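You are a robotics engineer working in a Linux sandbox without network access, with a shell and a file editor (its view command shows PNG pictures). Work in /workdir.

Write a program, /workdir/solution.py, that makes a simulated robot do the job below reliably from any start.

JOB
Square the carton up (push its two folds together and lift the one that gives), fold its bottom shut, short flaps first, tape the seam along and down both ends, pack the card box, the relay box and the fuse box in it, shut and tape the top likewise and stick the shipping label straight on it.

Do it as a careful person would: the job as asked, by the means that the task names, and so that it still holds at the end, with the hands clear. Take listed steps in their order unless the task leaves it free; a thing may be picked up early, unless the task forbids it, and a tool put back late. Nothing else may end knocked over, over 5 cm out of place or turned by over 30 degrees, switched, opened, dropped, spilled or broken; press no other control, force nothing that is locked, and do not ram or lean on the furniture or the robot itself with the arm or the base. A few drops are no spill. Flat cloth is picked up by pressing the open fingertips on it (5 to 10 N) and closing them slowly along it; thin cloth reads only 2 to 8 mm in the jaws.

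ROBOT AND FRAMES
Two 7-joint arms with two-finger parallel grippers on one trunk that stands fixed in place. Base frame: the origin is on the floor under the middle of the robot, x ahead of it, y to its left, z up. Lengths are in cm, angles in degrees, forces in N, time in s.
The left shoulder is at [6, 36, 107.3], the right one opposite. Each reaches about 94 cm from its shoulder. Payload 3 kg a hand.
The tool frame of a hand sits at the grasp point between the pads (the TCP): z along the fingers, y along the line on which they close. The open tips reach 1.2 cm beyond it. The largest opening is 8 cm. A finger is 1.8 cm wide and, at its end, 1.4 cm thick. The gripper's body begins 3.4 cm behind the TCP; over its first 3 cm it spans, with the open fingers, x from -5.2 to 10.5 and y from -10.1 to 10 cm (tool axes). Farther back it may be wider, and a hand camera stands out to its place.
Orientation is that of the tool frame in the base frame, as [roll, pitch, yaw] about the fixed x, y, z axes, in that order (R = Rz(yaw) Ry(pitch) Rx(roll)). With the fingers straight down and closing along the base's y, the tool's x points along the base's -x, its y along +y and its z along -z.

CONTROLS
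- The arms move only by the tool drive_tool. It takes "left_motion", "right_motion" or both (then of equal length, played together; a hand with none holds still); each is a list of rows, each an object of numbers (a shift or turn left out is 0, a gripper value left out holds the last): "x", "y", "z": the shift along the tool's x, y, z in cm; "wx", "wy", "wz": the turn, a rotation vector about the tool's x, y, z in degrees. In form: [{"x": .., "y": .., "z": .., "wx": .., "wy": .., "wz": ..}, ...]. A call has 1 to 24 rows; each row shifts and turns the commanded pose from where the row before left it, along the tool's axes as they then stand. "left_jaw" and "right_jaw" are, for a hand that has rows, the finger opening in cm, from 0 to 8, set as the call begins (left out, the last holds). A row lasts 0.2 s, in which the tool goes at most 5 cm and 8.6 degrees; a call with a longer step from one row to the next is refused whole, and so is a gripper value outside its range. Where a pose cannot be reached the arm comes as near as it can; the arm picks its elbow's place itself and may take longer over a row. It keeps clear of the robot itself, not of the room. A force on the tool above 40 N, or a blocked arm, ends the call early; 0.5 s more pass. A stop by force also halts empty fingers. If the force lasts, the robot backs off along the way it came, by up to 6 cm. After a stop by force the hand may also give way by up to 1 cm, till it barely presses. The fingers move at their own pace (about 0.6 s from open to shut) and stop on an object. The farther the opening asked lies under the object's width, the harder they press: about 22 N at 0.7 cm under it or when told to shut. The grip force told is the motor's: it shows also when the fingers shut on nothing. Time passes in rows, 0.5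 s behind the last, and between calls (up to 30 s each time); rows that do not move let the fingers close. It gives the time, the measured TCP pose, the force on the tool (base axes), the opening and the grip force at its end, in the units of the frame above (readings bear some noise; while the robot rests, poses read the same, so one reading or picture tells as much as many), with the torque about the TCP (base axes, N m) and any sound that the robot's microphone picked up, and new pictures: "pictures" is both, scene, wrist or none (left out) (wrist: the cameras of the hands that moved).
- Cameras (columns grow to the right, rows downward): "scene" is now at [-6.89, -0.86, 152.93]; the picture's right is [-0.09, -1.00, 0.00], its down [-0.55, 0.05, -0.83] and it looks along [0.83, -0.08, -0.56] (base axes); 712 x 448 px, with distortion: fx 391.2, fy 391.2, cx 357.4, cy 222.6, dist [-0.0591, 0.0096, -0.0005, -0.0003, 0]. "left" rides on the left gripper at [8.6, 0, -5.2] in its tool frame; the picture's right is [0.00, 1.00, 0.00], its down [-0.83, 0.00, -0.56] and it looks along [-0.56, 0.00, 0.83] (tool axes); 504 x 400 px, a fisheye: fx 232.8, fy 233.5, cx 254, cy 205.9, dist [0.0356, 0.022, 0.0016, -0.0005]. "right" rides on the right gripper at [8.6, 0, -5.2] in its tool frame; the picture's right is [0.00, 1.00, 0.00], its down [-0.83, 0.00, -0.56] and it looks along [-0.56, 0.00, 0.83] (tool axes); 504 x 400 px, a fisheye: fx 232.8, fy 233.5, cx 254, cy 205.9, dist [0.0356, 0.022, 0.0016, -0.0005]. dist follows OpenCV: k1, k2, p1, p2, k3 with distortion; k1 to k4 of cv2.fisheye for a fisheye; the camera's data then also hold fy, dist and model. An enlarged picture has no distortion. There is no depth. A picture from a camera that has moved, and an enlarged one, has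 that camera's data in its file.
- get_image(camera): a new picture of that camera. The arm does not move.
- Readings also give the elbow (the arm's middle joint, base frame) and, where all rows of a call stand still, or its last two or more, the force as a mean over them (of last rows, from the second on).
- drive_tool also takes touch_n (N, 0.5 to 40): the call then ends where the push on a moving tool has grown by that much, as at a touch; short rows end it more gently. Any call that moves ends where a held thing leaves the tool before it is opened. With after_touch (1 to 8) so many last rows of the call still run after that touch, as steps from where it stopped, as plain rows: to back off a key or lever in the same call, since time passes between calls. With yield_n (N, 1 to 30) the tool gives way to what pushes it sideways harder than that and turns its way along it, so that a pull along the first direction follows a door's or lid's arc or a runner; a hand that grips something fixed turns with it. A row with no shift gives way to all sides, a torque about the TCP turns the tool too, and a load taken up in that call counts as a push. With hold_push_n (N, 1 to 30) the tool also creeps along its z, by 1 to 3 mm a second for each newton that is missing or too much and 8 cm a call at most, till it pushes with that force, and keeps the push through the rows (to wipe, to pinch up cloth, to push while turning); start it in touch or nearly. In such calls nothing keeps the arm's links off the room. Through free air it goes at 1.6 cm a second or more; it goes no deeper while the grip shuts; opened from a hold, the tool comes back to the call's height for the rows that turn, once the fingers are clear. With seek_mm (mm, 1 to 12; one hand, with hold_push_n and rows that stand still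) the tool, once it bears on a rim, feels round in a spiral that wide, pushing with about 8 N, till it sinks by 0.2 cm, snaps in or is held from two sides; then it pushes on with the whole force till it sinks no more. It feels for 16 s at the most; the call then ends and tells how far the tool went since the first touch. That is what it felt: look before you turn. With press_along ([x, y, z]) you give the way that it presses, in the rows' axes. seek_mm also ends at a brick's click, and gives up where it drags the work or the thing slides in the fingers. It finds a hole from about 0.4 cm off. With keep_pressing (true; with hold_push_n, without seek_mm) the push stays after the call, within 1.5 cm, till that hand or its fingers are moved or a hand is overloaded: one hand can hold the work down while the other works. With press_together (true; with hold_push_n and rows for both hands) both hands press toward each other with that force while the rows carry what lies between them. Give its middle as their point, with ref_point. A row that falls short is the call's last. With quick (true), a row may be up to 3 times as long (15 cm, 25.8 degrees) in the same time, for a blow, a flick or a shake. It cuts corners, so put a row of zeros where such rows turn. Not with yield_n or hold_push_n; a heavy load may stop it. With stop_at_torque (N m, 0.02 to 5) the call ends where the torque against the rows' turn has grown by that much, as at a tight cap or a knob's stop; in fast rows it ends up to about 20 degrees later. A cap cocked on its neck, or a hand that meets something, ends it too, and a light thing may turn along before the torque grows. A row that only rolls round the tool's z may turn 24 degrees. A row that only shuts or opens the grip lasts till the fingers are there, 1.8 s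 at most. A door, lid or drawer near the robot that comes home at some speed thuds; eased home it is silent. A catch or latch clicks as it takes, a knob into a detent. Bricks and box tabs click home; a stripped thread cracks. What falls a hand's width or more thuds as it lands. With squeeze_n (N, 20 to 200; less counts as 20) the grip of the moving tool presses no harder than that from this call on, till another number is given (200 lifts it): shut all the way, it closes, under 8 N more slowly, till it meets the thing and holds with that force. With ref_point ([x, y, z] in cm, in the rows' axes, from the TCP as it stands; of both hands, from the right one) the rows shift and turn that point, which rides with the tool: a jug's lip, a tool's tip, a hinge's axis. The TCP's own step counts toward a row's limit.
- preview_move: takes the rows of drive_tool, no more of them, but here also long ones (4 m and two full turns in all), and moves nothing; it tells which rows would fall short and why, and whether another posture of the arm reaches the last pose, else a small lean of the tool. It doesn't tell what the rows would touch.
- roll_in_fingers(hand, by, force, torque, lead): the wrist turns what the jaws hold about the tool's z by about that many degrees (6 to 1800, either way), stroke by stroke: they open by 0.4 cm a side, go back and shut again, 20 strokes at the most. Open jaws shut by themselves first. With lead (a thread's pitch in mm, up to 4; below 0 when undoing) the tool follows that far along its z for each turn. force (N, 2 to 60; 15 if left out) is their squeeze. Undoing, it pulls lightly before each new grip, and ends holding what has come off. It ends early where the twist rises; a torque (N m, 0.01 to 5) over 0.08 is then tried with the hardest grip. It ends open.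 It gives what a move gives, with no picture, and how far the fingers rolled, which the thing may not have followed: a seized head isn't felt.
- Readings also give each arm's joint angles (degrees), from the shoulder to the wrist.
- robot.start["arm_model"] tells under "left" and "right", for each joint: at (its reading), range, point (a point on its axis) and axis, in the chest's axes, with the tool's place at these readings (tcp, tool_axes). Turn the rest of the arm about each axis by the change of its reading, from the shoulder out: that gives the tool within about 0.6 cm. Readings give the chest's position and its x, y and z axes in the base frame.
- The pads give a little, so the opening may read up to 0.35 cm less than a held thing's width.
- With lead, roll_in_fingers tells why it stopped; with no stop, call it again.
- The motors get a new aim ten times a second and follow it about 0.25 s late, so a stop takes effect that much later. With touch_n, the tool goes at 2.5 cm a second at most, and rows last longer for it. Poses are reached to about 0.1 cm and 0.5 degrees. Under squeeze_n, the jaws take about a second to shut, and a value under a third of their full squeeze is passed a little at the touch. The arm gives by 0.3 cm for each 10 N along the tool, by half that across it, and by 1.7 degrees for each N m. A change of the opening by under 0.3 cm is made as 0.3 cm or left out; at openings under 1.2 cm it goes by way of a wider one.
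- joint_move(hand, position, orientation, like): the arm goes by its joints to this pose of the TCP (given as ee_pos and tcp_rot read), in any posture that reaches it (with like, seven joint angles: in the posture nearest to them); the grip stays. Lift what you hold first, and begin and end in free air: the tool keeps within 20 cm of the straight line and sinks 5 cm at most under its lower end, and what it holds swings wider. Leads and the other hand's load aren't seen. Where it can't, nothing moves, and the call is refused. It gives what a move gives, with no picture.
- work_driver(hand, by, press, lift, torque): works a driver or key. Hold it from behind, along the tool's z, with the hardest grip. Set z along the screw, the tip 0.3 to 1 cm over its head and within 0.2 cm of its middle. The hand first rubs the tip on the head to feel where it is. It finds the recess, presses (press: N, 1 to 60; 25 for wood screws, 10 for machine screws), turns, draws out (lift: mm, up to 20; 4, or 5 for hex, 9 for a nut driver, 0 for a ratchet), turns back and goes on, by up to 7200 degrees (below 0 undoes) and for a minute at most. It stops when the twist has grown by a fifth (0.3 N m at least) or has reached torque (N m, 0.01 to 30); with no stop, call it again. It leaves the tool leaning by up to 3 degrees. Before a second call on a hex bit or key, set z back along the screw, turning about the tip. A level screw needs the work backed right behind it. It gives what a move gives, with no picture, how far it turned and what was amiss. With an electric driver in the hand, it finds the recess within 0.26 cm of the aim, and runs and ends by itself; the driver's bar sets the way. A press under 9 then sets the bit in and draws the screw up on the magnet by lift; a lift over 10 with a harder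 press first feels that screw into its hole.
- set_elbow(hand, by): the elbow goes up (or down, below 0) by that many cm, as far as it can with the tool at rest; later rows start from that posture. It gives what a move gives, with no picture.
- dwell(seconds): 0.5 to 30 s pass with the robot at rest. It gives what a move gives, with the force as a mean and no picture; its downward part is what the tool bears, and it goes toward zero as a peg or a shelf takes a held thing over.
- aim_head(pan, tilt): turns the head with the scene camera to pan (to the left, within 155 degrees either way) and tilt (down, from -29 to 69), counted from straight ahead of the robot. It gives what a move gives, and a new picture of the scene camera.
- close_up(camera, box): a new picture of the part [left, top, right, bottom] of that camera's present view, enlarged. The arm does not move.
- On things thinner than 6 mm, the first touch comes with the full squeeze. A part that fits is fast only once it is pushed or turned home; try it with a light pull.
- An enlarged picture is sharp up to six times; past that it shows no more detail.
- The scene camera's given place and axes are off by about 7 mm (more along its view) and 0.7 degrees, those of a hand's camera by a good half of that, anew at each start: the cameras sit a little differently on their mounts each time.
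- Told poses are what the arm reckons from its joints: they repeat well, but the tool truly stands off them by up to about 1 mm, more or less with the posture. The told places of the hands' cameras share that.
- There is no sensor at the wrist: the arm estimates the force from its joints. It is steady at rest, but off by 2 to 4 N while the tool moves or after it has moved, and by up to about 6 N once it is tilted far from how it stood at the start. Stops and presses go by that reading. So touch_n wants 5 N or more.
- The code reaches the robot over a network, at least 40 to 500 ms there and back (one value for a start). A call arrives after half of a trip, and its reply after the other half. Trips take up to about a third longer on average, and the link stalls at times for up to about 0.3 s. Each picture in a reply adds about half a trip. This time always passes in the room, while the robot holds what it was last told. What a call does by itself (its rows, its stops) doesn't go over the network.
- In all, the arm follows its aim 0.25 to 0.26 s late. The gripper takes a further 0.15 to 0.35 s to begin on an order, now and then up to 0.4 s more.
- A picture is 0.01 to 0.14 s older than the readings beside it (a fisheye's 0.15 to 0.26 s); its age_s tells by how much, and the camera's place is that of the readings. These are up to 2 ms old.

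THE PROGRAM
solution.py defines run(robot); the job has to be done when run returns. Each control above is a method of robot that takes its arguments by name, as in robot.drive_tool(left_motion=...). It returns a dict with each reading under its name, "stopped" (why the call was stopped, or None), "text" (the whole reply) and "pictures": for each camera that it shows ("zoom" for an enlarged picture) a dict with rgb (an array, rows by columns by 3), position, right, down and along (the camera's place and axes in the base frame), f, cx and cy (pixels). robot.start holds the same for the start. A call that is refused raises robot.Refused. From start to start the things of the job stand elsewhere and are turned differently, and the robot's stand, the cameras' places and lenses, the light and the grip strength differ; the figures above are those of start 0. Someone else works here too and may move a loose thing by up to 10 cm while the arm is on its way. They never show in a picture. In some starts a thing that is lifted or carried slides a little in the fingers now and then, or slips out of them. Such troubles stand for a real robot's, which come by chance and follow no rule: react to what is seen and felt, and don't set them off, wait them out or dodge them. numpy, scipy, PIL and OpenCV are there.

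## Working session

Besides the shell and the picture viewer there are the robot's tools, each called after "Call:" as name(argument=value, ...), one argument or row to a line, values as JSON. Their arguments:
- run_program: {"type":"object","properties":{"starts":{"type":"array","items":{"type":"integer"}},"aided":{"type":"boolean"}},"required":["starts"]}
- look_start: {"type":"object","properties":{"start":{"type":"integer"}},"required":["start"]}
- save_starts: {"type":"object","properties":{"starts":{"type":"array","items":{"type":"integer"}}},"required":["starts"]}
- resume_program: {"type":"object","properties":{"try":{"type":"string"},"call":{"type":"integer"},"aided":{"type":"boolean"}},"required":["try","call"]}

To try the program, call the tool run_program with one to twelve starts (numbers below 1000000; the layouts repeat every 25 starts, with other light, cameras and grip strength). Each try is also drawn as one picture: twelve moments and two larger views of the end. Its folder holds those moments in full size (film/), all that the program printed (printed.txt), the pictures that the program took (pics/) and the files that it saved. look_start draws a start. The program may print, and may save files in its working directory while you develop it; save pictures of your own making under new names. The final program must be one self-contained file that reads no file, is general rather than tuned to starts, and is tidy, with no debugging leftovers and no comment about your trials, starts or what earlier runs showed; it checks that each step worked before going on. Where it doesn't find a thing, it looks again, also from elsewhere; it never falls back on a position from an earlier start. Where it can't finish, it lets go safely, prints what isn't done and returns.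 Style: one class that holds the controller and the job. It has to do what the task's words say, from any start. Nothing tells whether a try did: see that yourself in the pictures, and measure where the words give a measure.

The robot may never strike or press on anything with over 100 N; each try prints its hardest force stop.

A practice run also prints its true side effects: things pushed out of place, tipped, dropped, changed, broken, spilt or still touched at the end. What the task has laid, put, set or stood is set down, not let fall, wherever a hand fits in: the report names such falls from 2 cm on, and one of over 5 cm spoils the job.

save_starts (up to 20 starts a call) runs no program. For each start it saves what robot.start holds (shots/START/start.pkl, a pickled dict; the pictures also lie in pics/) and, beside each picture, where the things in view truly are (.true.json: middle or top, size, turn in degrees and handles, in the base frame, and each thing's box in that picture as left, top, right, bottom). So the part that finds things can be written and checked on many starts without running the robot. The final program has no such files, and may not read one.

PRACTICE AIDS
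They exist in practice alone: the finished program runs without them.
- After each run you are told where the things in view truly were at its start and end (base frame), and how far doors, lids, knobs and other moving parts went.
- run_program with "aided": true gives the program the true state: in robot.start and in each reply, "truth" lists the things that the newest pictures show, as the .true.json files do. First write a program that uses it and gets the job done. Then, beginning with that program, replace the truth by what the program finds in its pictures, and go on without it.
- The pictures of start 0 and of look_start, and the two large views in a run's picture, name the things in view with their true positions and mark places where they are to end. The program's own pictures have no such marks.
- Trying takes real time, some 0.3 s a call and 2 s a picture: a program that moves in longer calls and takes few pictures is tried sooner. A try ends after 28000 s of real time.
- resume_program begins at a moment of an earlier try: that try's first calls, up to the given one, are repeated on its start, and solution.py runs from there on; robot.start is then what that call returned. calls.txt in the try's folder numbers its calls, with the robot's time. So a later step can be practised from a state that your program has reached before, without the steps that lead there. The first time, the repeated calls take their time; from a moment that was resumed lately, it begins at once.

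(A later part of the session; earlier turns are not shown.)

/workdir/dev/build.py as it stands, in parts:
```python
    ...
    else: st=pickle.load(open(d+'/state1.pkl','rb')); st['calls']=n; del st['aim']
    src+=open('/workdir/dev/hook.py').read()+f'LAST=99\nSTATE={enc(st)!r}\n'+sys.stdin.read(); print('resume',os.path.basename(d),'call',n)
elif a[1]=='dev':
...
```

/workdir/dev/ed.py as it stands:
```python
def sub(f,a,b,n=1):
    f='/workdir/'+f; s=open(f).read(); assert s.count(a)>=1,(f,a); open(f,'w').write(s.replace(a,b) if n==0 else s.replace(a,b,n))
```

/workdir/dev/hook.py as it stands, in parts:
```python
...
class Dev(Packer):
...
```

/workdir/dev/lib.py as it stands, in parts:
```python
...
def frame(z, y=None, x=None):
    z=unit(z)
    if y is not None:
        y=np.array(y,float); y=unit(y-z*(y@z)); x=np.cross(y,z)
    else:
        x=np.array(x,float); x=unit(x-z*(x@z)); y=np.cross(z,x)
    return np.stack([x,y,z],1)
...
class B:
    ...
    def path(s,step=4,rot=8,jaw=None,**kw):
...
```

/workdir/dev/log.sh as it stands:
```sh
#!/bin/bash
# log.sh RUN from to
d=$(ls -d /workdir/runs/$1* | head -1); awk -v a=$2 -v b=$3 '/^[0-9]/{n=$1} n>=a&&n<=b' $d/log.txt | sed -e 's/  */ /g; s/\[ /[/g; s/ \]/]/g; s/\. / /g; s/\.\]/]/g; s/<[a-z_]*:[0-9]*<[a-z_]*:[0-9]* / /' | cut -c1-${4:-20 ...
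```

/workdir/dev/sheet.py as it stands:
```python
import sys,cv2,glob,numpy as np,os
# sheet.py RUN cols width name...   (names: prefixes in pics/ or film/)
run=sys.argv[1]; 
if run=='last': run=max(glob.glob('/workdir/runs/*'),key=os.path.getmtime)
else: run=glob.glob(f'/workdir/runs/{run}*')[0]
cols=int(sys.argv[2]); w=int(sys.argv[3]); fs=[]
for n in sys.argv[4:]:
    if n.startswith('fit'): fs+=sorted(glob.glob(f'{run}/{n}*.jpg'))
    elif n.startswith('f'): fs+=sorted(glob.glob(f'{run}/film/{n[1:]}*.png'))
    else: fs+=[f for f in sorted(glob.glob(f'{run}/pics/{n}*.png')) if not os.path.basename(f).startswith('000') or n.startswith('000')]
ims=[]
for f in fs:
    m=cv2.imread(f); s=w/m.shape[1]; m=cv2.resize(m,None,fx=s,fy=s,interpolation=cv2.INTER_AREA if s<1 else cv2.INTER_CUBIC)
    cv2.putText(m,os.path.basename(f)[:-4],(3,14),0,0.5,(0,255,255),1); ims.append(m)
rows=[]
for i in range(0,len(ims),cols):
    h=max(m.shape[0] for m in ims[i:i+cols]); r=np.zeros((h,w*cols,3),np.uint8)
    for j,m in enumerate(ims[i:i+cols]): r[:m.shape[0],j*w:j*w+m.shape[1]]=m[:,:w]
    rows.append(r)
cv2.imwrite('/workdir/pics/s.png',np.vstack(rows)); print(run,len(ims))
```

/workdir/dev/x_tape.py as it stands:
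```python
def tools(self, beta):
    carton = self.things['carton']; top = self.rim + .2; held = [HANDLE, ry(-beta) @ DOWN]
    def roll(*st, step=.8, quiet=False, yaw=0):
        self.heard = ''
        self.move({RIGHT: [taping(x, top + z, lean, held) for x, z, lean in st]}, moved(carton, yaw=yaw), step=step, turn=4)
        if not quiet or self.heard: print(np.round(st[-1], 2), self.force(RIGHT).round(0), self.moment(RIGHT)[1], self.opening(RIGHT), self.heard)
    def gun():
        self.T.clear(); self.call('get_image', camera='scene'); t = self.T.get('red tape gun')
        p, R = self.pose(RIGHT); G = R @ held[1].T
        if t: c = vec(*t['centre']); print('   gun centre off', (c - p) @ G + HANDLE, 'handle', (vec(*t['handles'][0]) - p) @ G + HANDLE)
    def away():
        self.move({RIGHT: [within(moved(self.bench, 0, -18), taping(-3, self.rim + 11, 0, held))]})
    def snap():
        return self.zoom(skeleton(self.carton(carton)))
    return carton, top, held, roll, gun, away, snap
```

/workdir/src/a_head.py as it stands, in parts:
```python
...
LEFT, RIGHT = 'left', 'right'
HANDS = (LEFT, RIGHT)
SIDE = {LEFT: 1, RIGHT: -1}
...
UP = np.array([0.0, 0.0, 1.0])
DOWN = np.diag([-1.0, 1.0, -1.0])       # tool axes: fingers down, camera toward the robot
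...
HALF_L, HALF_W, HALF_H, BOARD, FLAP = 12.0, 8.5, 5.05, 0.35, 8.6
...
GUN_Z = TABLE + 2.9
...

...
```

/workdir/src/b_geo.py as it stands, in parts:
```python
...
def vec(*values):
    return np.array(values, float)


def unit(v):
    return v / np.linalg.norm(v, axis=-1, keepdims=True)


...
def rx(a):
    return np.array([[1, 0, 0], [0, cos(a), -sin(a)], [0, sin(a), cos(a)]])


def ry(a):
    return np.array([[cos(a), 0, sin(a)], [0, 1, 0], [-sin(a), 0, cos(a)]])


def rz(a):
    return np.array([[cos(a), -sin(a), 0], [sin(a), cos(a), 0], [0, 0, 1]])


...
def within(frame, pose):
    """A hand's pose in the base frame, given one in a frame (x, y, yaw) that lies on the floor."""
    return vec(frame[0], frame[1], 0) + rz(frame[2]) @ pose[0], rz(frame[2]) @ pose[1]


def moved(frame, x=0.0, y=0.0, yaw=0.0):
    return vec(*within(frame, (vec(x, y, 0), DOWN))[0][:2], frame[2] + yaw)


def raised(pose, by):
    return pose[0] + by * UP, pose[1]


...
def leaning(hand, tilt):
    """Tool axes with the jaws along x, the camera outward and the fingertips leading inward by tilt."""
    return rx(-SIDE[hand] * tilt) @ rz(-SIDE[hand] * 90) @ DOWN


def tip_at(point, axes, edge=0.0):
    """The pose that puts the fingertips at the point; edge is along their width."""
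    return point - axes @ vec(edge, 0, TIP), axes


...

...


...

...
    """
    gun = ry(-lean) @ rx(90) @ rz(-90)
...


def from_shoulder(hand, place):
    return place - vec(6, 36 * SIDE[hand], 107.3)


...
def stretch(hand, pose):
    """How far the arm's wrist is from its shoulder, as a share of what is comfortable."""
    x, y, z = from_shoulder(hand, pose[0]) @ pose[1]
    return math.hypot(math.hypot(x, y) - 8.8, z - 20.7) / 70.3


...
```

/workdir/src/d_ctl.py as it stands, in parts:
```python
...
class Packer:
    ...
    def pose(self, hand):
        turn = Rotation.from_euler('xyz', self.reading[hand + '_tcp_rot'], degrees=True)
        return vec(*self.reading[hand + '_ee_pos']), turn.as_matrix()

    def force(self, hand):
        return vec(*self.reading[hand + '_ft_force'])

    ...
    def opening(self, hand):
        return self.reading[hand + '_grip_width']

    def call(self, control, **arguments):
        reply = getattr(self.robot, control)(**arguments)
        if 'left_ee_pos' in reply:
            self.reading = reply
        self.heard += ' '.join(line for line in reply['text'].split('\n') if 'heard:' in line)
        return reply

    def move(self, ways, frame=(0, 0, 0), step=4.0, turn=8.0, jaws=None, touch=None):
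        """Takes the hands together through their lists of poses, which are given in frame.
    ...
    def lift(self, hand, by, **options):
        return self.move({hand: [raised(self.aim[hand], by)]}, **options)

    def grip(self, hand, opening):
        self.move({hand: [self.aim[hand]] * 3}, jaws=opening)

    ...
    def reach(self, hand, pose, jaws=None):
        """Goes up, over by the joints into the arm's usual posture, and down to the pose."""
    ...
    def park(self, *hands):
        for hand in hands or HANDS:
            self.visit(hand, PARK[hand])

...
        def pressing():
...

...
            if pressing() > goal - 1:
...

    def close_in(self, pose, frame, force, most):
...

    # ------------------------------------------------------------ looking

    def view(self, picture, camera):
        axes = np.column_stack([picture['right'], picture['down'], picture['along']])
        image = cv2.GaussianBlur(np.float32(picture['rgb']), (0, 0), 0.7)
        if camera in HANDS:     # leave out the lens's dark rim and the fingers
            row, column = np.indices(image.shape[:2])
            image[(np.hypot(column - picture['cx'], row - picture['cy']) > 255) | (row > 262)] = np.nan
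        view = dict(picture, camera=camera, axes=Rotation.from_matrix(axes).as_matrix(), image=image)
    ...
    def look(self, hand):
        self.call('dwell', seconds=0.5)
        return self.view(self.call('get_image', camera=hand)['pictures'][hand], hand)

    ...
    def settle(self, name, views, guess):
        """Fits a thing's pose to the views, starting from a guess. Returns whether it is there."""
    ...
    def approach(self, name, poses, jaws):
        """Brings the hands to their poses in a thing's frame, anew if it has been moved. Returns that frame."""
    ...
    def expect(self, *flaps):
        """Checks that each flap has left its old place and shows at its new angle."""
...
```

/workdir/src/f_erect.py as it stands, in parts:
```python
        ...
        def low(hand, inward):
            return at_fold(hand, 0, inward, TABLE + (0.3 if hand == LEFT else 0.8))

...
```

View /workdir/pics/s.png

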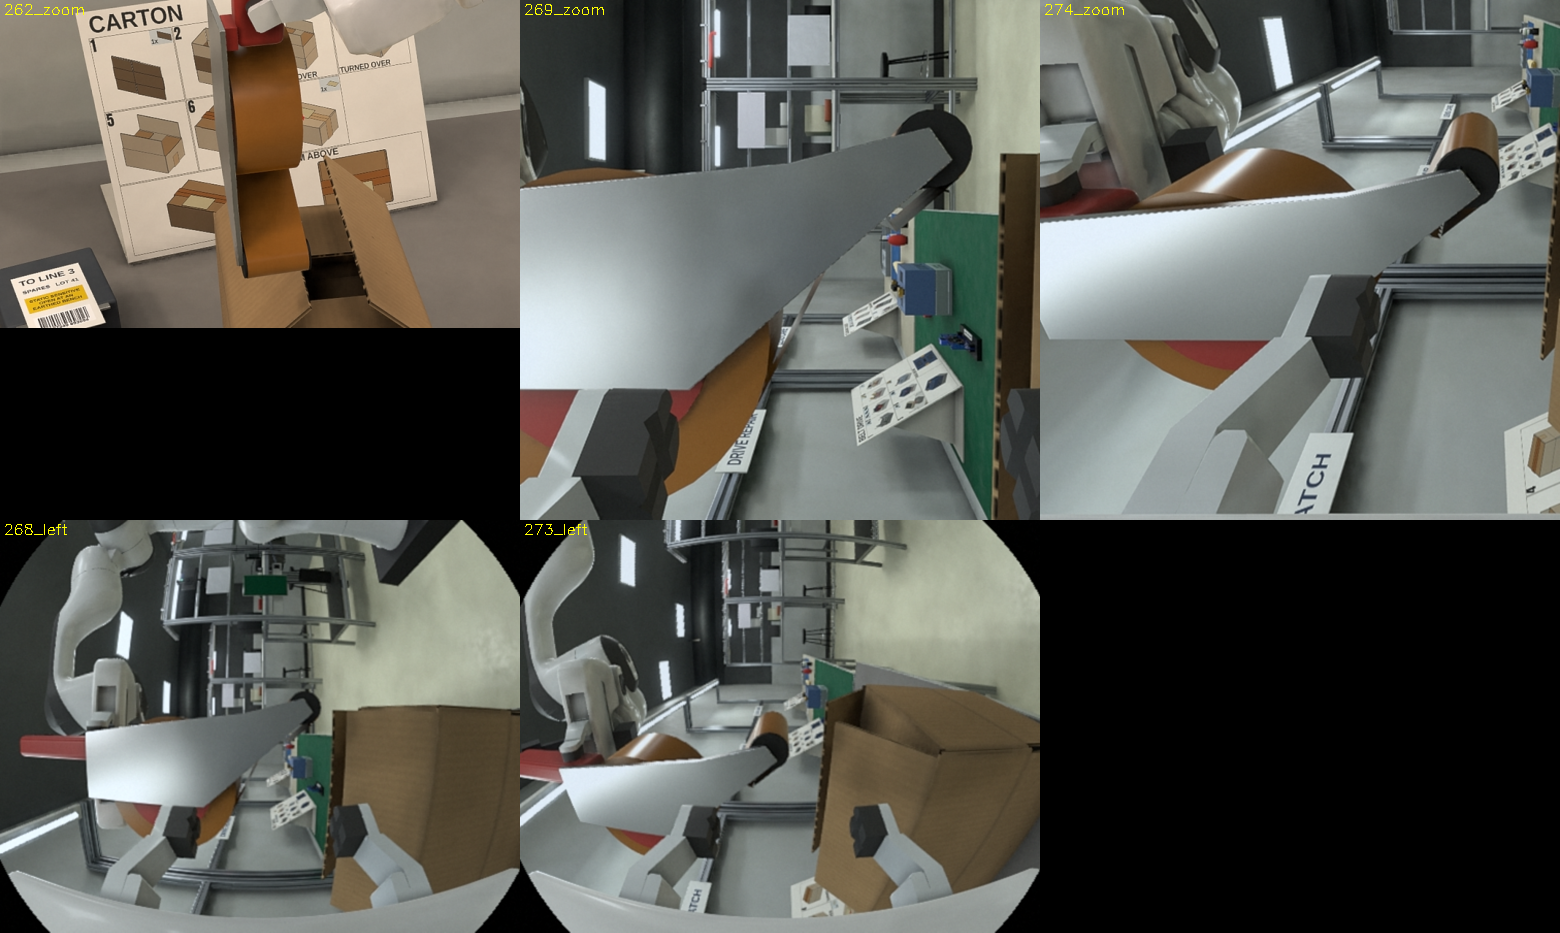

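```bash
cd /workdir
python3 - <<'E'
import sys; sys.path.insert(0,'/workdir/dev')
from ed import sub
sub('src/a_head.py',"np.array([-5.0, -1.7, 0.2])","np.array([-4.0, -1.7, 0.2])")
sub('src/b_geo.py','''def taping(x, z, lean, grasp):
    """The pose that holds the gun's roller on the seam at x and z, with the handle leaning toward the robot."""
    gun = ry(-lean) @ rx(90) @ rz(-90)
    return vec(x, 0, z) + gun @ (grasp[0] - ROLLER), gun @ grasp[1]
''','''def on_handle(along=HANDLE[0]):
    """The grasp of the lying gun, in its frame on the floor."""
    return vec(along, HANDLE[1], GUN_Z + HANDLE[2]), ry(-21) @ DOWN


def taping(x, z, lean, twist=0.0, slid=0.0):
    """The pose that holds the gun's roller on the seam at x and z, with the handle leaning toward the robot.

    twist turns the hand alone, which presses the roller toward the robot; slid is how far the gun hangs low.
    """
    gun = ry(-lean) @ rx(90) @ rz(-90)
    return vec(x, 0, z) + gun @ (HANDLE - ROLLER - (slid, 0, 0)), ry(twist) @ gun @ ry(-22) @ DOWN
''')
s=open('/workdir/src/d_ctl.py').read()
a=s.index("    def close_in("); b=s.index("    # ------------------------------------------------------------ looking")
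s=s[:a]+'''    def press(self, hands, pose, frame, way, force, most):
        """Moves each hand on by pose(hand, depth) till they meet the force along way(hand). Returns that depth."""
        def pressing():
            return -np.mean([self.force(hand) @ rz(frame[2]) @ way(hand) for hand in hands])

        depth, goal = 0.0, pressing() + force
        while depth < most:
            self.move({hand: [pose(hand, depth)] for hand in hands}, frame, step=0.6)
            if pressing() > goal - 1:
                return depth
            depth += np.clip((goal - pressing()) / 25, 0.1, 0.6)
        raise RuntimeError('the carton is not where it was seen')

    def close_in(self, pose, frame, force, most):
        return self.press(HANDS, pose, frame, lambda hand: vec(0, -SIDE[hand], 0), force, most)

'''+s[b:]
open('/workdir/src/d_ctl.py','w').write(s)
E
cat > src/h_tape.py <<'E'

    # ------------------------------------------------------------ taping

    def grip_gun(self, grasp):
        gun = self.approach('gun', {RIGHT: (grasp[0] + (-4, 0, 11), grasp[1])}, 5)
        self.move({RIGHT: [raised(grasp, 4)]}, gun, step=2)
        if self.move({RIGHT: [grasp]}, gun, step=1, touch=10):
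            self.grip(RIGHT, 0)
        if abs(self.opening(RIGHT) - 2.2) > 0.4:
            raise RuntimeError('the gun is not in the hand')

    def slide_gun(self, goal):
        self.grip_gun(on_handle(-10))
        self.move({RIGHT: [on_handle(-10)]}, goal, step=0.7)
        self.things['gun'] = goal
        self.grip(RIGHT, 5)
        self.lift(RIGHT, 11, step=2)

    def tape(self):
        """Fetches the gun, tapes the seam and lays the gun back."""
        self.park(LEFT)
        for _ in range(3):
            handle = within(self.things['gun'], on_handle())
            excess = 70 * (stretch(RIGHT, handle) - 0.99)
            if excess > 0.7:
                self.slide_gun(self.things['gun'] - excess * unit(from_shoulder(RIGHT, handle[0]) * (1, 1, 0)))
        self.grip_gun(on_handle())
        self.lift(RIGHT, 14, step=2)
        ready = within(moved(self.bench, 0, -18), taping(-3, self.rim + 11, 0))
        self.move({RIGHT: [ready]})
        self.lay_tape()
        self.move({RIGHT: [ready, within(self.things['gun'], raised(on_handle(), 14))]})
        self.move({RIGHT: [raised(on_handle(), 3)]}, self.things['gun'], step=2.5)
        self.move({RIGHT: [on_handle()]}, self.things['gun'], step=0.7, touch=10)
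        self.grip(RIGHT, 5)
        self.lift(RIGHT, 11, step=2)
        self.expect(90, 90, 90, 90)

    def lay_tape(self):
        """Rolls the tape up the far wall, along the seam and down the near wall, and cuts it there."""
        def roll(*stations, twist=0, step=0.8):
            self.heard = ''
            self.move({RIGHT: [taping(x, top + z, lean, twist, slid) for x, z, lean in stations]}, carton, step, 4)

        def astride(z):
            return tip_at(vec(-7.7, 0, top + z), rz(-35) @ ry(-32) @ DOWN, 0.9)

        def aside(z):
            return tip_at(vec(4, 5.8, top + z), leaning(LEFT, 35), 0.9)

        top, end, slid = self.rim + 0.2, HALF_L + BOARD + 1.2, 0.0
        self.reach(LEFT, within(self.things['carton'], astride(9)), 8)
        self.settle('carton', [self.look(LEFT)], self.things['carton'])
        carton = self.things['carton']
        self.move({LEFT: [astride(-0.4)]}, carton, step=1)
        roll((4, 11, 0), (end + 1, 6, 13), step=3)
        roll((end + 1, -6, 13), (end, -6, 13), step=1.5)
        self.gun()
        for twist in (7, 10, 13):
            roll((end, -6, 13), twist=twist)
            roll((end, -0.7, 13), twist=twist, step=0.5)
            if 'rip' in self.heard:
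                break
        else:
            raise RuntimeError('the tape does not take')
        roll((end + 0.3, -0.7, 13), (end + 0.3, 1.2, 8), (end - 1, 2.2, 0), (end - 2.7, 2.2, 0))
        self.gun()
        slid = 0.9 - self.press([RIGHT], lambda _, depth: taping(end - 2.7, top + 1.8 - depth, 0), carton, lambda _: -UP, 9, 2)
        print('slid', slid)
        roll((end - 2.1, 0.9, 0), (2.5, 0.9, 0))
        self.move({LEFT: [astride(4), (vec(-7, 12, top + 8), rz(-55) @ ry(-32) @ DOWN), aside(5)]}, carton)
        self.move({LEFT: [aside(-0.5)]}, carton, step=1, jaws=6)
        roll((-4, 0.9, 0), (2 - end, 0.9, 10))
        roll(*[(1.5 - end, 1.6, lean) for lean in (15, 30, 45, 60, 75)], (-end - 0.4, 1, 85), (-end - 0.4, -1, 85), step=2)
        self.gun()
        x = -end - 0.4 + self.press([RIGHT], lambda _, depth: taping(depth - end - 0.4, top - 1, 85, 0, slid), carton,
                                    lambda _: vec(1, 0, 0), 8, 2.5)
        print('near', x + end)
        roll((x, -6.4, 85), step=0.5)
        self.gun()
        for lean in (70, 55, 48, 43, 38, 33, 28):
            roll((x, -6.4, lean), step=1.5)
            if 'snap' in self.heard:
                break
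        print('cut', lean, self.heard)
        roll((-15.5, -6.4, lean), (-18, -4, lean), (-20, 8, lean), step=2)
        self.move({LEFT: [aside(10)]}, carton, step=2)
        self.park(LEFT)
E
cat >> dev/hook.py <<'E'
def _gun(self):
    self.T.clear(); self.call('get_image', camera='scene'); t = self.T.get('red tape gun')
    p, R = self.pose(RIGHT); G = R @ (ry(-22) @ DOWN).T
    if t: print('   gun centre off', (vec(*t['centre']) - p) @ G + HANDLE, 'handle', (vec(*t['handles'][0]) - p) @ G + HANDLE - (-9.35, -1.68, 0))
Dev.gun = _gun
E
python3 dev/build.py dev 7 052 6
```

```text
resume 052_start0 call 201
1234 lines
```

Call:
resume_program(
  try="052_start0",
  call=201,
  aided=true,
)

```text
start 0: the program ran to its end; ended at 413 s after 24 calls; force stops 0; side effects: sp carton back bottom is still touched; sp carton front bottom is still touched; sp gun is still touched; picture: runs/060_start0/film.png
truly, at the start (base frame, cm): card box middle [64.8, 27.5, 75.8], turned 29.0 degrees; carton inside top [72.0, -17.6, 82.8], turned -99.0 degrees; relay box middle [69.8, 1.3, 75.4], turned -180.0 degrees; fuse box middle [68.4, 10.9, 75.6], turned 76.0 degrees; shipping label middle [84.0, 4.9, 81.5], turned -79.0 degrees; carton back bottom flap middle [64.4, -33.5, 75.2], turned to 0.0 degrees (shut 90.0, open 0.0); carton front bottom flap middle [67.1, -16.8, 74.2], turned to 0.0 degrees (shut 90.0, open 0.0); carton right bottom flap middle [64.2, -37.0, 74.5], turned to -0.0 degrees (shut 90.0, open 0.0); carton left bottom flap middle [68.1, -13.3, 74.9], turned to 0.0 degrees (shut 90.0, open 0.0); carton back wall middle [73.6, -35.0, 75.2], turned to 178.0 degrees (shut 90.0, open 0.0); carton left wall middle [77.0,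 -14.8, 74.9], turned to 2.0 degrees (shut 90.0, open 0.0); label feeder middle [86.5, 5.4, 77.7], turned -79.0 degrees
truly, at the end (base frame, cm): carton middle [67.9, -11.1, 87.7], turned 176.0 degrees; card box middle [64.8, 27.5, 75.8], turned 29.0 degrees; carton inside top [67.2, -19.8, 92.2], turned 176.0 degrees; relay box middle [74.4, 21.0, 75.4], turned -180.0 degrees; fuse box middle [62.5, 14.9, 75.6], turned 0.0 degrees; shipping label middle [84.0, 4.9, 81.5], turned -79.0 degrees; carton right bottom flap middle [59.3, -19.2, 92.4], turned to 89.7 degrees (shut 90.0, open 0.0); red tape gun middle [82.6, -21.8, 107.0], turned -24.0 degrees; carton right wall middle [55.0, -18.9, 87.6], turned to 89.4 degrees (shut 90.0, open 0.0); carton back bottom flap middle [66.8, -24.1, 92.8], turned to 88.8 degrees (shut 90.0, open 0.0); carton front bottom flap middle [67.6, -15.4, 92.8], turned to 89.2 degrees (shut 90.0, open 0.0); carton back wall middle [66.5, -28.4, 87.7], turned to 90.6 degrees (shut 90.0, open 0.0); carton left bottom flap middle [75.0, -20.3, 92.4], turned to 89.7 degrees (shut 90.0, open 0.0); carton right top flap middle [55.1, -18.9, 78.6], turned to -0.0 degrees (shut 90.0, open 0.0); carton back top flap middle [66.5, -28.5, 78.3], turned to -0.4 degrees (shut 90.0, open 0.0); carton front top flap middle [67.9, -11.3, 78.3], turned to 2.6 degrees (shut 90.0, open 0.0)
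truly, parts that move: carton back bottom flap turns from 90 (shut) to 0 (open) degrees: 0 at the start, 0 to 90.3 on the way, 88.8 at the end; carton front bottom flap turns from 90 (shut) to 0 (open) degrees: 0 at the start, 0 to 90 on the way, 89.2 at the end; carton right bottom flap turns from 90 (shut) to 0 (open) degrees: -0 at the start, -0 to 90 on the way, 89.7 at the end; carton left bottom flap turns from 90 (shut) to 0 (open) degrees: 0 at the start, 0 to 90 on the way, 89.7 at the end; carton back wall turns from 90 (shut) to 0 (open) degrees: 178 at the start, 88.6 to 178 on the way, 90.6 at the end; carton left wall turns from 90 (shut) to 0 (open) degrees: 2 at the start, 2 to 91.4 on the way, 89.4 at the end; carton right wall turns from 90 (shut) to 0 (open) degrees: 91.4 at the start, 89.4 to 91.4 on the way, 89.4 at the end; carton front top flap turns from 90 (shut) to 0 (open) degrees: 0.8 at the start, 0.8 to 3 on the way, 2.6 at the end
   fit gun r [ 86.2 -62.    0.2] 1.00 err [-0.  -0.   0.2]
   fit carton l [ 67.2 -20.2  -4.9  91.2  47.6  90.1  46.   90. ] 0.91 err [ 0.  -0.1  0.1]
   gun centre off [ 0.02 -0.02  0.1 ] handle [ 0.05 -0.05 -0.31]
FAILED tape the bottom RuntimeError('the tape does not take') [('work', 1211), ('tape', 1043), ('lay_tape', 1077)]
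bw=91 rb=90 bb=89 fb=89 lb=90 lw=89 rw=89 rt=-0 bt=-0 ft=3
```

```bash
cd /workdir; dev/log.sh 060 206 262 110; python3 dev/sheet.py 060 2 600 fit
```

```text
206 d grip_gun:1018<tape:1039 r [82.2 -63.7 81.1] F[0 1 1] M[-0.16, 0.13, 0.0] w5.05
207 d grip_gun:1019<tape:1039 r [82.2 -63.8 77.2] F[0 2 7] M[-0.13, 0.6, 0.22] w5.05
208 d grip:570 r [82.1 -63.7 77.1] F[1 2 4] M[-0.09, 0.22, 0.12] w2.20
209 d lift:567<tape:1040 r [82.2 -63.8 91] F[-1 3 -4] M[-0.38, 0.21, 0.0] w2.20
210 d tape:1042 r [66.2 -38.2 121.8] F[2 4 -1] M[-0.51, 0.66, 0.31] w2.20
211 j reach:586 l [59.5 -19.6 107.9] F[-1 1 -0] M[-0.25, 0.19, 0.07] w5.95
212 d reach:593 l [59.4 -19.5 103.4] F[1 -0 0] M[-0.21, 0.14, 0.18] w7.97
215 d lay_tape:1067<tape:1043 l [59.5 -19.7 94.6] F[0 -1 12] M[0.06, 0.42, 0.1] w7.87
216 d roll:1055 r [80.9 -21.7 117.4] F[3 5 -1] M[-0.59, 0.89, 0.5] w2.20
217 d roll:1055 r [79.9 -21.5 105.3] F[3 4 -2] M[-0.5, 0.48, 0.52] w2.20
219 d roll:1055 r [80.1 -21.6 105.5] F[8 5 -2] M[-0.35, -0.27, 0.58] w2.33
220 d roll:1055 r [80 -21.6 110.6] F[7 6 -4] M[-0.32, -0.02, 0.46] w2.33
221 d roll:1055 r [80 -21.6 105.4] F[7 5 -3] M[-0.52, -0.18, 0.38] w2.45
222 d roll:1055 r [80 -21.6 110.7] F[6 6 -3] M[-0.48, -0.02, 0.27] w2.45
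223 d roll:1055 r [80.1 -21.6 105.5] F[8 3 -1] M[-0.58, -0.46, 0.48] w2.54
224 d roll:1055 r [80 -21.6 110.7] F[7 4 -4] M[-0.55, -0.35, 0.31] w2.57
/workdir/runs/060_start0 2
```

View /workdir/pics/s.png

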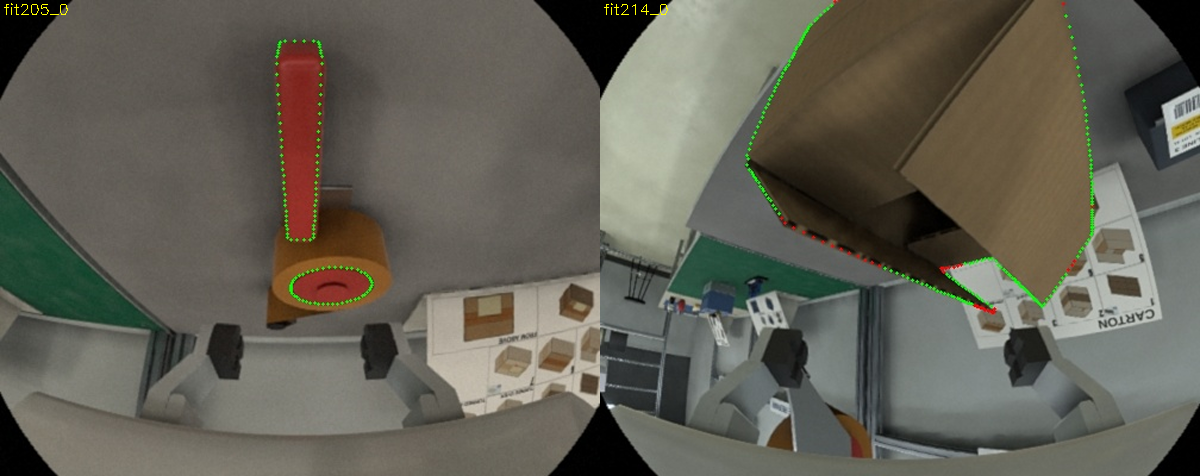

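```bash
cd /workdir; wc -l src/*.py; cat src/a_head.py src/b_geo.py
```

```text
   41 src/a_head.py
  284 src/b_geo.py
  165 src/c_vis.py
  276 src/d_ctl.py
   91 src/e_box.py
  118 src/f_erect.py
   37 src/g_fold.py
   88 src/h_tape.py
   29 src/i_pack.py
   16 src/z_run.py
 1145 total
"""Erects, packs, tapes and labels a carton with two arms.

Lengths are in cm, angles in degrees and forces in N, all in the robot's base frame.
Every thing is modelled as a set of cuboids. The same models serve to find the things
by their outlines in the pictures and to keep the hands clear of them.
"""
import itertools
import math

import cv2
import numpy as np
from scipy.optimize import least_squares
from scipy.spatial.transform import Rotation

LEFT, RIGHT = 'left', 'right'
HANDS = (LEFT, RIGHT)
SIDE = {LEFT: 1, RIGHT: -1}
TABLE = 74.0
UP = np.array([0.0, 0.0, 1.0])
DOWN = np.diag([-1.0, 1.0, -1.0])       # tool axes: fingers down, camera toward the robot
TIP = 1.2                               # from the tool's centre to the fingertips

# The carton: half its inner length, width and wall height, its board and its flaps.
HALF_L, HALF_W, HALF_H, BOARD, FLAP = 12.0, 8.5, 5.05, 0.35, 8.6
BOTTOM_RIM, TOP_RIM = TABLE + 18.7, TABLE + 10.3    # its upper hinges when it is upside down, and upright
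BOXES = {'card box': (15.0, 5.4, 3.6), 'relay box': (10.5, 4.8, 2.8), 'fuse box': (8.5, 4.2, 3.2)}
LABEL, FEEDER = (11.4, 7.6), (11.8, 12.0, 7.5)

# The tape gun, in its own axes: from the handle to the roller, toward the roll, and up.
GUN_Z = TABLE + 2.9
ROLL, ROLLER, HANDLE = np.array([3.68, 1.05, 0]), np.array([14.15, -5.05, 0]), np.array([-4.0, -1.7, 0.2])

# Where the hands wait and look from (x, y, z, yaw), and where each thing is looked for (x, y, yaws).
PARK = {LEFT: (42, 52, 110, 0), RIGHT: (42, -60, 110, 0)}
LOOKOUTS = {RIGHT: ((66, -40, 106, 0), (70, -36, 102, 90), (76, -30, 106, 170)),
            LEFT: ((66, 0, 106, 0), (66, -4, 100, -90), (70, -4, 106, -170))}
ZONES = {'carton': ((56, 88), (-45, -2), range(-40, 41, 5)), 'label': ((70, 102), (-16, 26), range(-60, 61, 10)),
         'gun': ((64, 100), (-88, -42), range(-50, 61, 10)), 'fuse box': ((55, 100), (-22, 42), range(0, 180, 10)),
         'relay box': ((55, 100), (-22, 42), range(0, 180, 10)), 'card box': ((55, 100), (-22, 42), range(0, 360, 10))}


# ---------------------------------------------------------------- geometry

def vec(*values):
    return np.array(values, float)


def unit(v):
    return v / np.linalg.norm(v, axis=-1, keepdims=True)


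def sin(angle):
    return math.sin(math.radians(angle))


def cos(angle):
    return math.cos(math.radians(angle))


def rx(a):
    return np.array([[1, 0, 0], [0, cos(a), -sin(a)], [0, sin(a), cos(a)]])


def ry(a):
    return np.array([[cos(a), 0, sin(a)], [0, 1, 0], [-sin(a), 0, cos(a)]])


def rz(a):
    return np.array([[cos(a), -sin(a), 0], [sin(a), cos(a), 0], [0, 0, 1]])


def wrap(angle, period=360):
    return (angle + period / 2) % period - period / 2


def turn_between(a, b):
    """Rotation vector, in degrees and in a's axes, that turns axes a into axes b."""
    return Rotation.from_matrix(a.T @ b).as_rotvec(degrees=True)


def turned(axes, turn):
    return axes @ Rotation.from_rotvec(turn, degrees=True).as_matrix()


def cuboid(centre, half, axes=np.eye(3)):
    """A cuboid as the 3 x 4 map of the cube from -1 to 1."""
    return np.column_stack([axes * half, centre])


def disc(centre, radius, half_height, slabs=8):
    half = (radius * cos(90 / slabs), radius * sin(90 / slabs), half_height)
    return [cuboid(centre, half, rz(180 * i / slabs)) for i in range(slabs)]


def placed(parts, position, axes):
    parts = axes @ np.array(parts)
    parts[:, :, 3] += position
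    return parts


def grown(parts, margin):
    return parts * (1 + margin * vec(1, 1, 1, 0) / np.linalg.norm(parts, axis=1, keepdims=True))


def on_table(parts, pose, z=TABLE):
    return placed(parts, vec(pose[0], pose[1], z), rz(pose[2]))


def within(frame, pose):
    """A hand's pose in the base frame, given one in a frame (x, y, yaw) that lies on the floor."""
    return vec(frame[0], frame[1], 0) + rz(frame[2]) @ pose[0], rz(frame[2]) @ pose[1]


def moved(frame, x=0.0, y=0.0, yaw=0.0):
    return vec(*within(frame, (vec(x, y, 0), DOWN))[0][:2], frame[2] + yaw)


def raised(pose, by):
    return pose[0] + by * UP, pose[1]


def between(a, b, share):
    return a[0] + share * (b[0] - a[0]), turned(a[1], share * turn_between(a[1], b[1]))


def gap(parts, others):
    """The least distance between two sets of cuboids, or a little less; below 0 where they overlap."""
    a, b = (np.swapaxes(p, 2, 3) for p in np.broadcast_arrays(parts[:, None], others[None]))
    edges = np.concatenate([a[:, :, :3], b[:, :, :3]], 2)
    crossed = np.cross(a[:, :, :3, None], b[:, :, None, :3]).reshape(*a.shape[:2], 9, 3)
    ways = np.swapaxes(unit(np.concatenate([edges, crossed], 2) + 1e-9), 2, 3)
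    return (abs((a - b)[:, :, 3:] @ ways) - abs(edges @ ways).sum(2, keepdims=True)).max(3).min()


def pierced(parts, eye, points):
    """Whether the line of sight to each point passes through one of the cuboids."""
    hit = np.zeros(len(points), bool)
    for part in parts:
        inverse = np.linalg.inv(part[:, :3])
        start, way = inverse @ (eye - part[:, 3]), (points - eye) @ inverse.T + 1e-12
        a, b = (-1 - start) / way, (1 - start) / way
        hit |= np.maximum(np.minimum(a, b).max(1), 0) < np.maximum(a, b).min(1)
    return hit


def edge_points(parts, spacing):
    """Points along all edges: their cuboid's number, their place on the cube and their edge's axis."""
    number, place, axis = [], [], []
    for i, part in enumerate(parts):
        for k in range(3):
            count = int(2 * np.linalg.norm(part[:, k]) / spacing + 0.5)
            along = (2 * np.arange(count) + 1) / max(count, 1) - 1
            for a, b in itertools.product((-1, 1), repeat=2):
                place.append(np.roll(np.column_stack([along, along * 0 + a, along * 0 + b]), k, 1))
                number += [i] * count
                axis += [k] * count
    place = np.vstack(place)
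    return np.array(number), np.column_stack([place, np.ones(len(place))]), np.array(axis)


def points_of(parts, number, place):
    return np.einsum('nij,nj->ni', parts[number], place)


def skeleton(parts):
    return points_of(parts, *edge_points(parts, 0.7)[:2])


# ---------------------------------------------------------------- models

def carton_parts(corner=90.0, upper=(0, 0, 0, 0), lower=(0, 0, 0, 0)):
    """Walls and flaps round the middle of a carton whose length lies along x.

    corner is the angle between its walls. The flaps are listed right, far, left, near;
    their angles count inward from straight.
    """
    along, across = vec(HALF_L, 0, 0), HALF_W * vec(cos(corner), sin(corner), 0)
    parts = []
    for i, (middle, half) in enumerate(((-across, along), (along, across), (across, -along), (-along, -across))):
        width = np.linalg.norm(half)
        axes = rz(math.degrees(math.atan2(half[1], half[0])))
        middle = middle - axes[:, 1] * BOARD / 2
        hinge = HALF_H - BOARD * (i % 2)
        parts.append(cuboid(middle, (width, BOARD / 2, hinge), axes))
        for way, angle in ((1, upper[i]), (-1, lower[i])):
            flap = axes @ rx(-way * angle)
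            centre = middle + way * (hinge * UP + FLAP / 2 * flap[:, 2])
            parts.append(cuboid(centre, (width - BOARD, BOARD / 2, FLAP / 2), flap))
    return np.array(parts)


def lying_carton(pose, corner):
    """The carton on its side. pose is that of the wall it lies on."""
    middle = vec(0, -HALF_W * cos(corner), BOARD + HALF_W * sin(corner))
    return on_table(placed(carton_parts(corner), middle, rz(-90) @ rx(90)), pose)


def standing_carton(pose, rim, corner, flaps):
    """The carton with its upper hinges at the height rim: on its shut bottom, or on its open top flaps."""
    lower = 90 if rim == TOP_RIM else 0
    return on_table(carton_parts(corner, flaps, [lower] * 4), pose, rim - HALF_H)


def box_parts(name, pose):
    size = vec(*BOXES[name])
    return on_table([cuboid(size[2] / 2 * UP, size / 2)], pose)


def sheet_parts(size, pose, z):
    return on_table([cuboid(0 * UP, (size[0] / 2, size[1] / 2, 0.02))], pose, z)


def feeder_parts(label_pose):
    size = vec(*FEEDER)
    feeder = on_table([cuboid((2.6, 0, size[2] / 2 - 0.1), size / 2)], label_pose)
    return np.vstack([feeder, sheet_parts(LABEL, label_pose, TABLE + size[2])])


def red_gun_parts(pose):
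    return on_table([cuboid((-8.73, -1.69, -0.11), (6.38, 0.94, 1.52))] + disc(ROLL + 2.4 * UP, 3.7, 0.05), pose, GUN_Z)


def gun_parts(pose):
    parts = [cuboid((-9.2, -1.7, 0), (6.15, 1.1, 1.5)), cuboid((11, -3.7, 0), (4.3, 2.6, 2.9))]
    return on_table(parts + disc(ROLL, 5.4, 2.6, 4), pose, GUN_Z)


def shapes_of(name, pose):
    """The parts by which a loose thing is recognised, each with its colour."""
    if name == 'card box':
        return [(box_parts(name, pose), 'black'), (sheet_parts((3.7, 3.2), moved(pose, 5), TABLE + 3.6), 'white')]
    if name == 'relay box':
        return [(sheet_parts(BOXES[name], pose, TABLE + BOXES[name][2]), 'white')]
    if name == 'fuse box':
        return [(box_parts(name, pose), 'yellow')]
    if name == 'label':
        return [(sheet_parts(LABEL, pose, TABLE + FEEDER[2]), 'white')]
    return [(red_gun_parts(pose), 'red')]


def hand_parts(pose, opening):
    parts = [cuboid((0, 0, -7.55), (2.2, 10.1, 3.95)), cuboid((-4.1, 0, -6.55), (1.1, 1.6, 1.85)),
             cuboid((9.15, 0, -6.8), (1.65, 1.3, 1.7)), cuboid((0, 0, -17), (4.2, 4.2, 5.7))]
    for side in (1, -1):
        parts += [cuboid((0, side * (opening / 2 + 0.7), 0), (0.9, 0.7, TIP)),
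                  cuboid((0, side * (opening / 2 + 1.1), -2.6), (1.0, 1.1, 1.0))]
    return placed(parts, *pose)


# ---------------------------------------------------------------- poses of the hands

def leaning(hand, tilt):
    """Tool axes with the jaws along x, the camera outward and the fingertips leading inward by tilt."""
    return rx(-SIDE[hand] * tilt) @ rz(-SIDE[hand] * 90) @ DOWN


def tip_at(point, axes, edge=0.0):
    """The pose that puts the fingertips at the point; edge is along their width."""
    return point - axes @ vec(edge, 0, TIP), axes


def at_fold(hand, x, inward, z, tilt=8.0):
    """The fingertips' leading edge at the flat carton's fold, in the carton's frame."""
    fold = HALF_L if hand == LEFT else -HALF_L - 2 * HALF_W
    return tip_at(vec(x, fold - SIDE[hand] * inward, z), leaning(hand, tilt), -0.9)


def beside(hand, x, y, z, tilt):
    """The fingertips y out from the seam on the hand's own side, in the carton's frame."""
    return tip_at(vec(x, SIDE[hand] * y, z), leaning(hand, tilt))


def on_flap(hand, rim, angle, tilt, x, radius):
    """The fingertips on the outside of a long flap that is folded in by the angle."""
    out = BOARD / 2 + 0.9 * abs(cos(angle + tilt))
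    y = HALF_W + BOARD / 2 - radius * sin(angle) + out * cos(angle)
    return beside(hand, x, y, rim + radius * cos(angle) + out * sin(angle), tilt)


def sideways(hand, middle, roll, half, droop=0.0):
    """The fingertips against a wall that is half away from middle. At roll 0 the camera is on top."""
    side, droop = SIDE[hand], droop * cos(roll)
    axes = ry(roll) @ rx(side * 90) @ rz(side * 90) @ ry(-droop)
    return tip_at(middle + vec(0, side * (half + 0.9 * abs(sin(droop))), 0), axes)


def on_handle(along=HANDLE[0]):
    """The grasp of the lying gun, in its frame on the floor."""
    return vec(along, HANDLE[1], GUN_Z + HANDLE[2]), ry(-21) @ DOWN


def taping(x, z, lean, twist=0.0, slid=0.0):
    """The pose that holds the gun's roller on the seam at x and z, with the handle leaning toward the robot.

    twist turns the hand alone, which presses the roller toward the robot; slid is how far the gun hangs low.
    """
    gun = ry(-lean) @ rx(90) @ rz(-90)
    return vec(x, 0, z) + gun @ (HANDLE - ROLLER - (slid, 0, 0)), ry(twist) @ gun @ ry(-22) @ DOWN


def from_shoulder(hand, place):
    return place - vec(6, 36 * SIDE[hand], 107.3)


def bearing(hand, place):
    x, y, _ = from_shoulder(hand, place)
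    return math.degrees(math.atan2(y, x))


def wrist_angle(hand, pose):
    """About what the last joint reads when the fingers point down in this pose."""
    yaw = math.degrees(math.atan2(-pose[1][0, 1], pose[1][1, 1]))
    return wrap(SIDE[hand] * (yaw - bearing(hand, pose[0])) + 45) - 45


def stretch(hand, pose):
    """How far the arm's wrist is from its shoulder, as a share of what is comfortable."""
    x, y, z = from_shoulder(hand, pose[0]) @ pose[1]
    return math.hypot(math.hypot(x, y) - 8.8, z - 20.7) / 70.3


def reachable(hand, pose):
    return stretch(hand, pose) < 1 and -190 < wrist_angle(hand, pose) < 100
```

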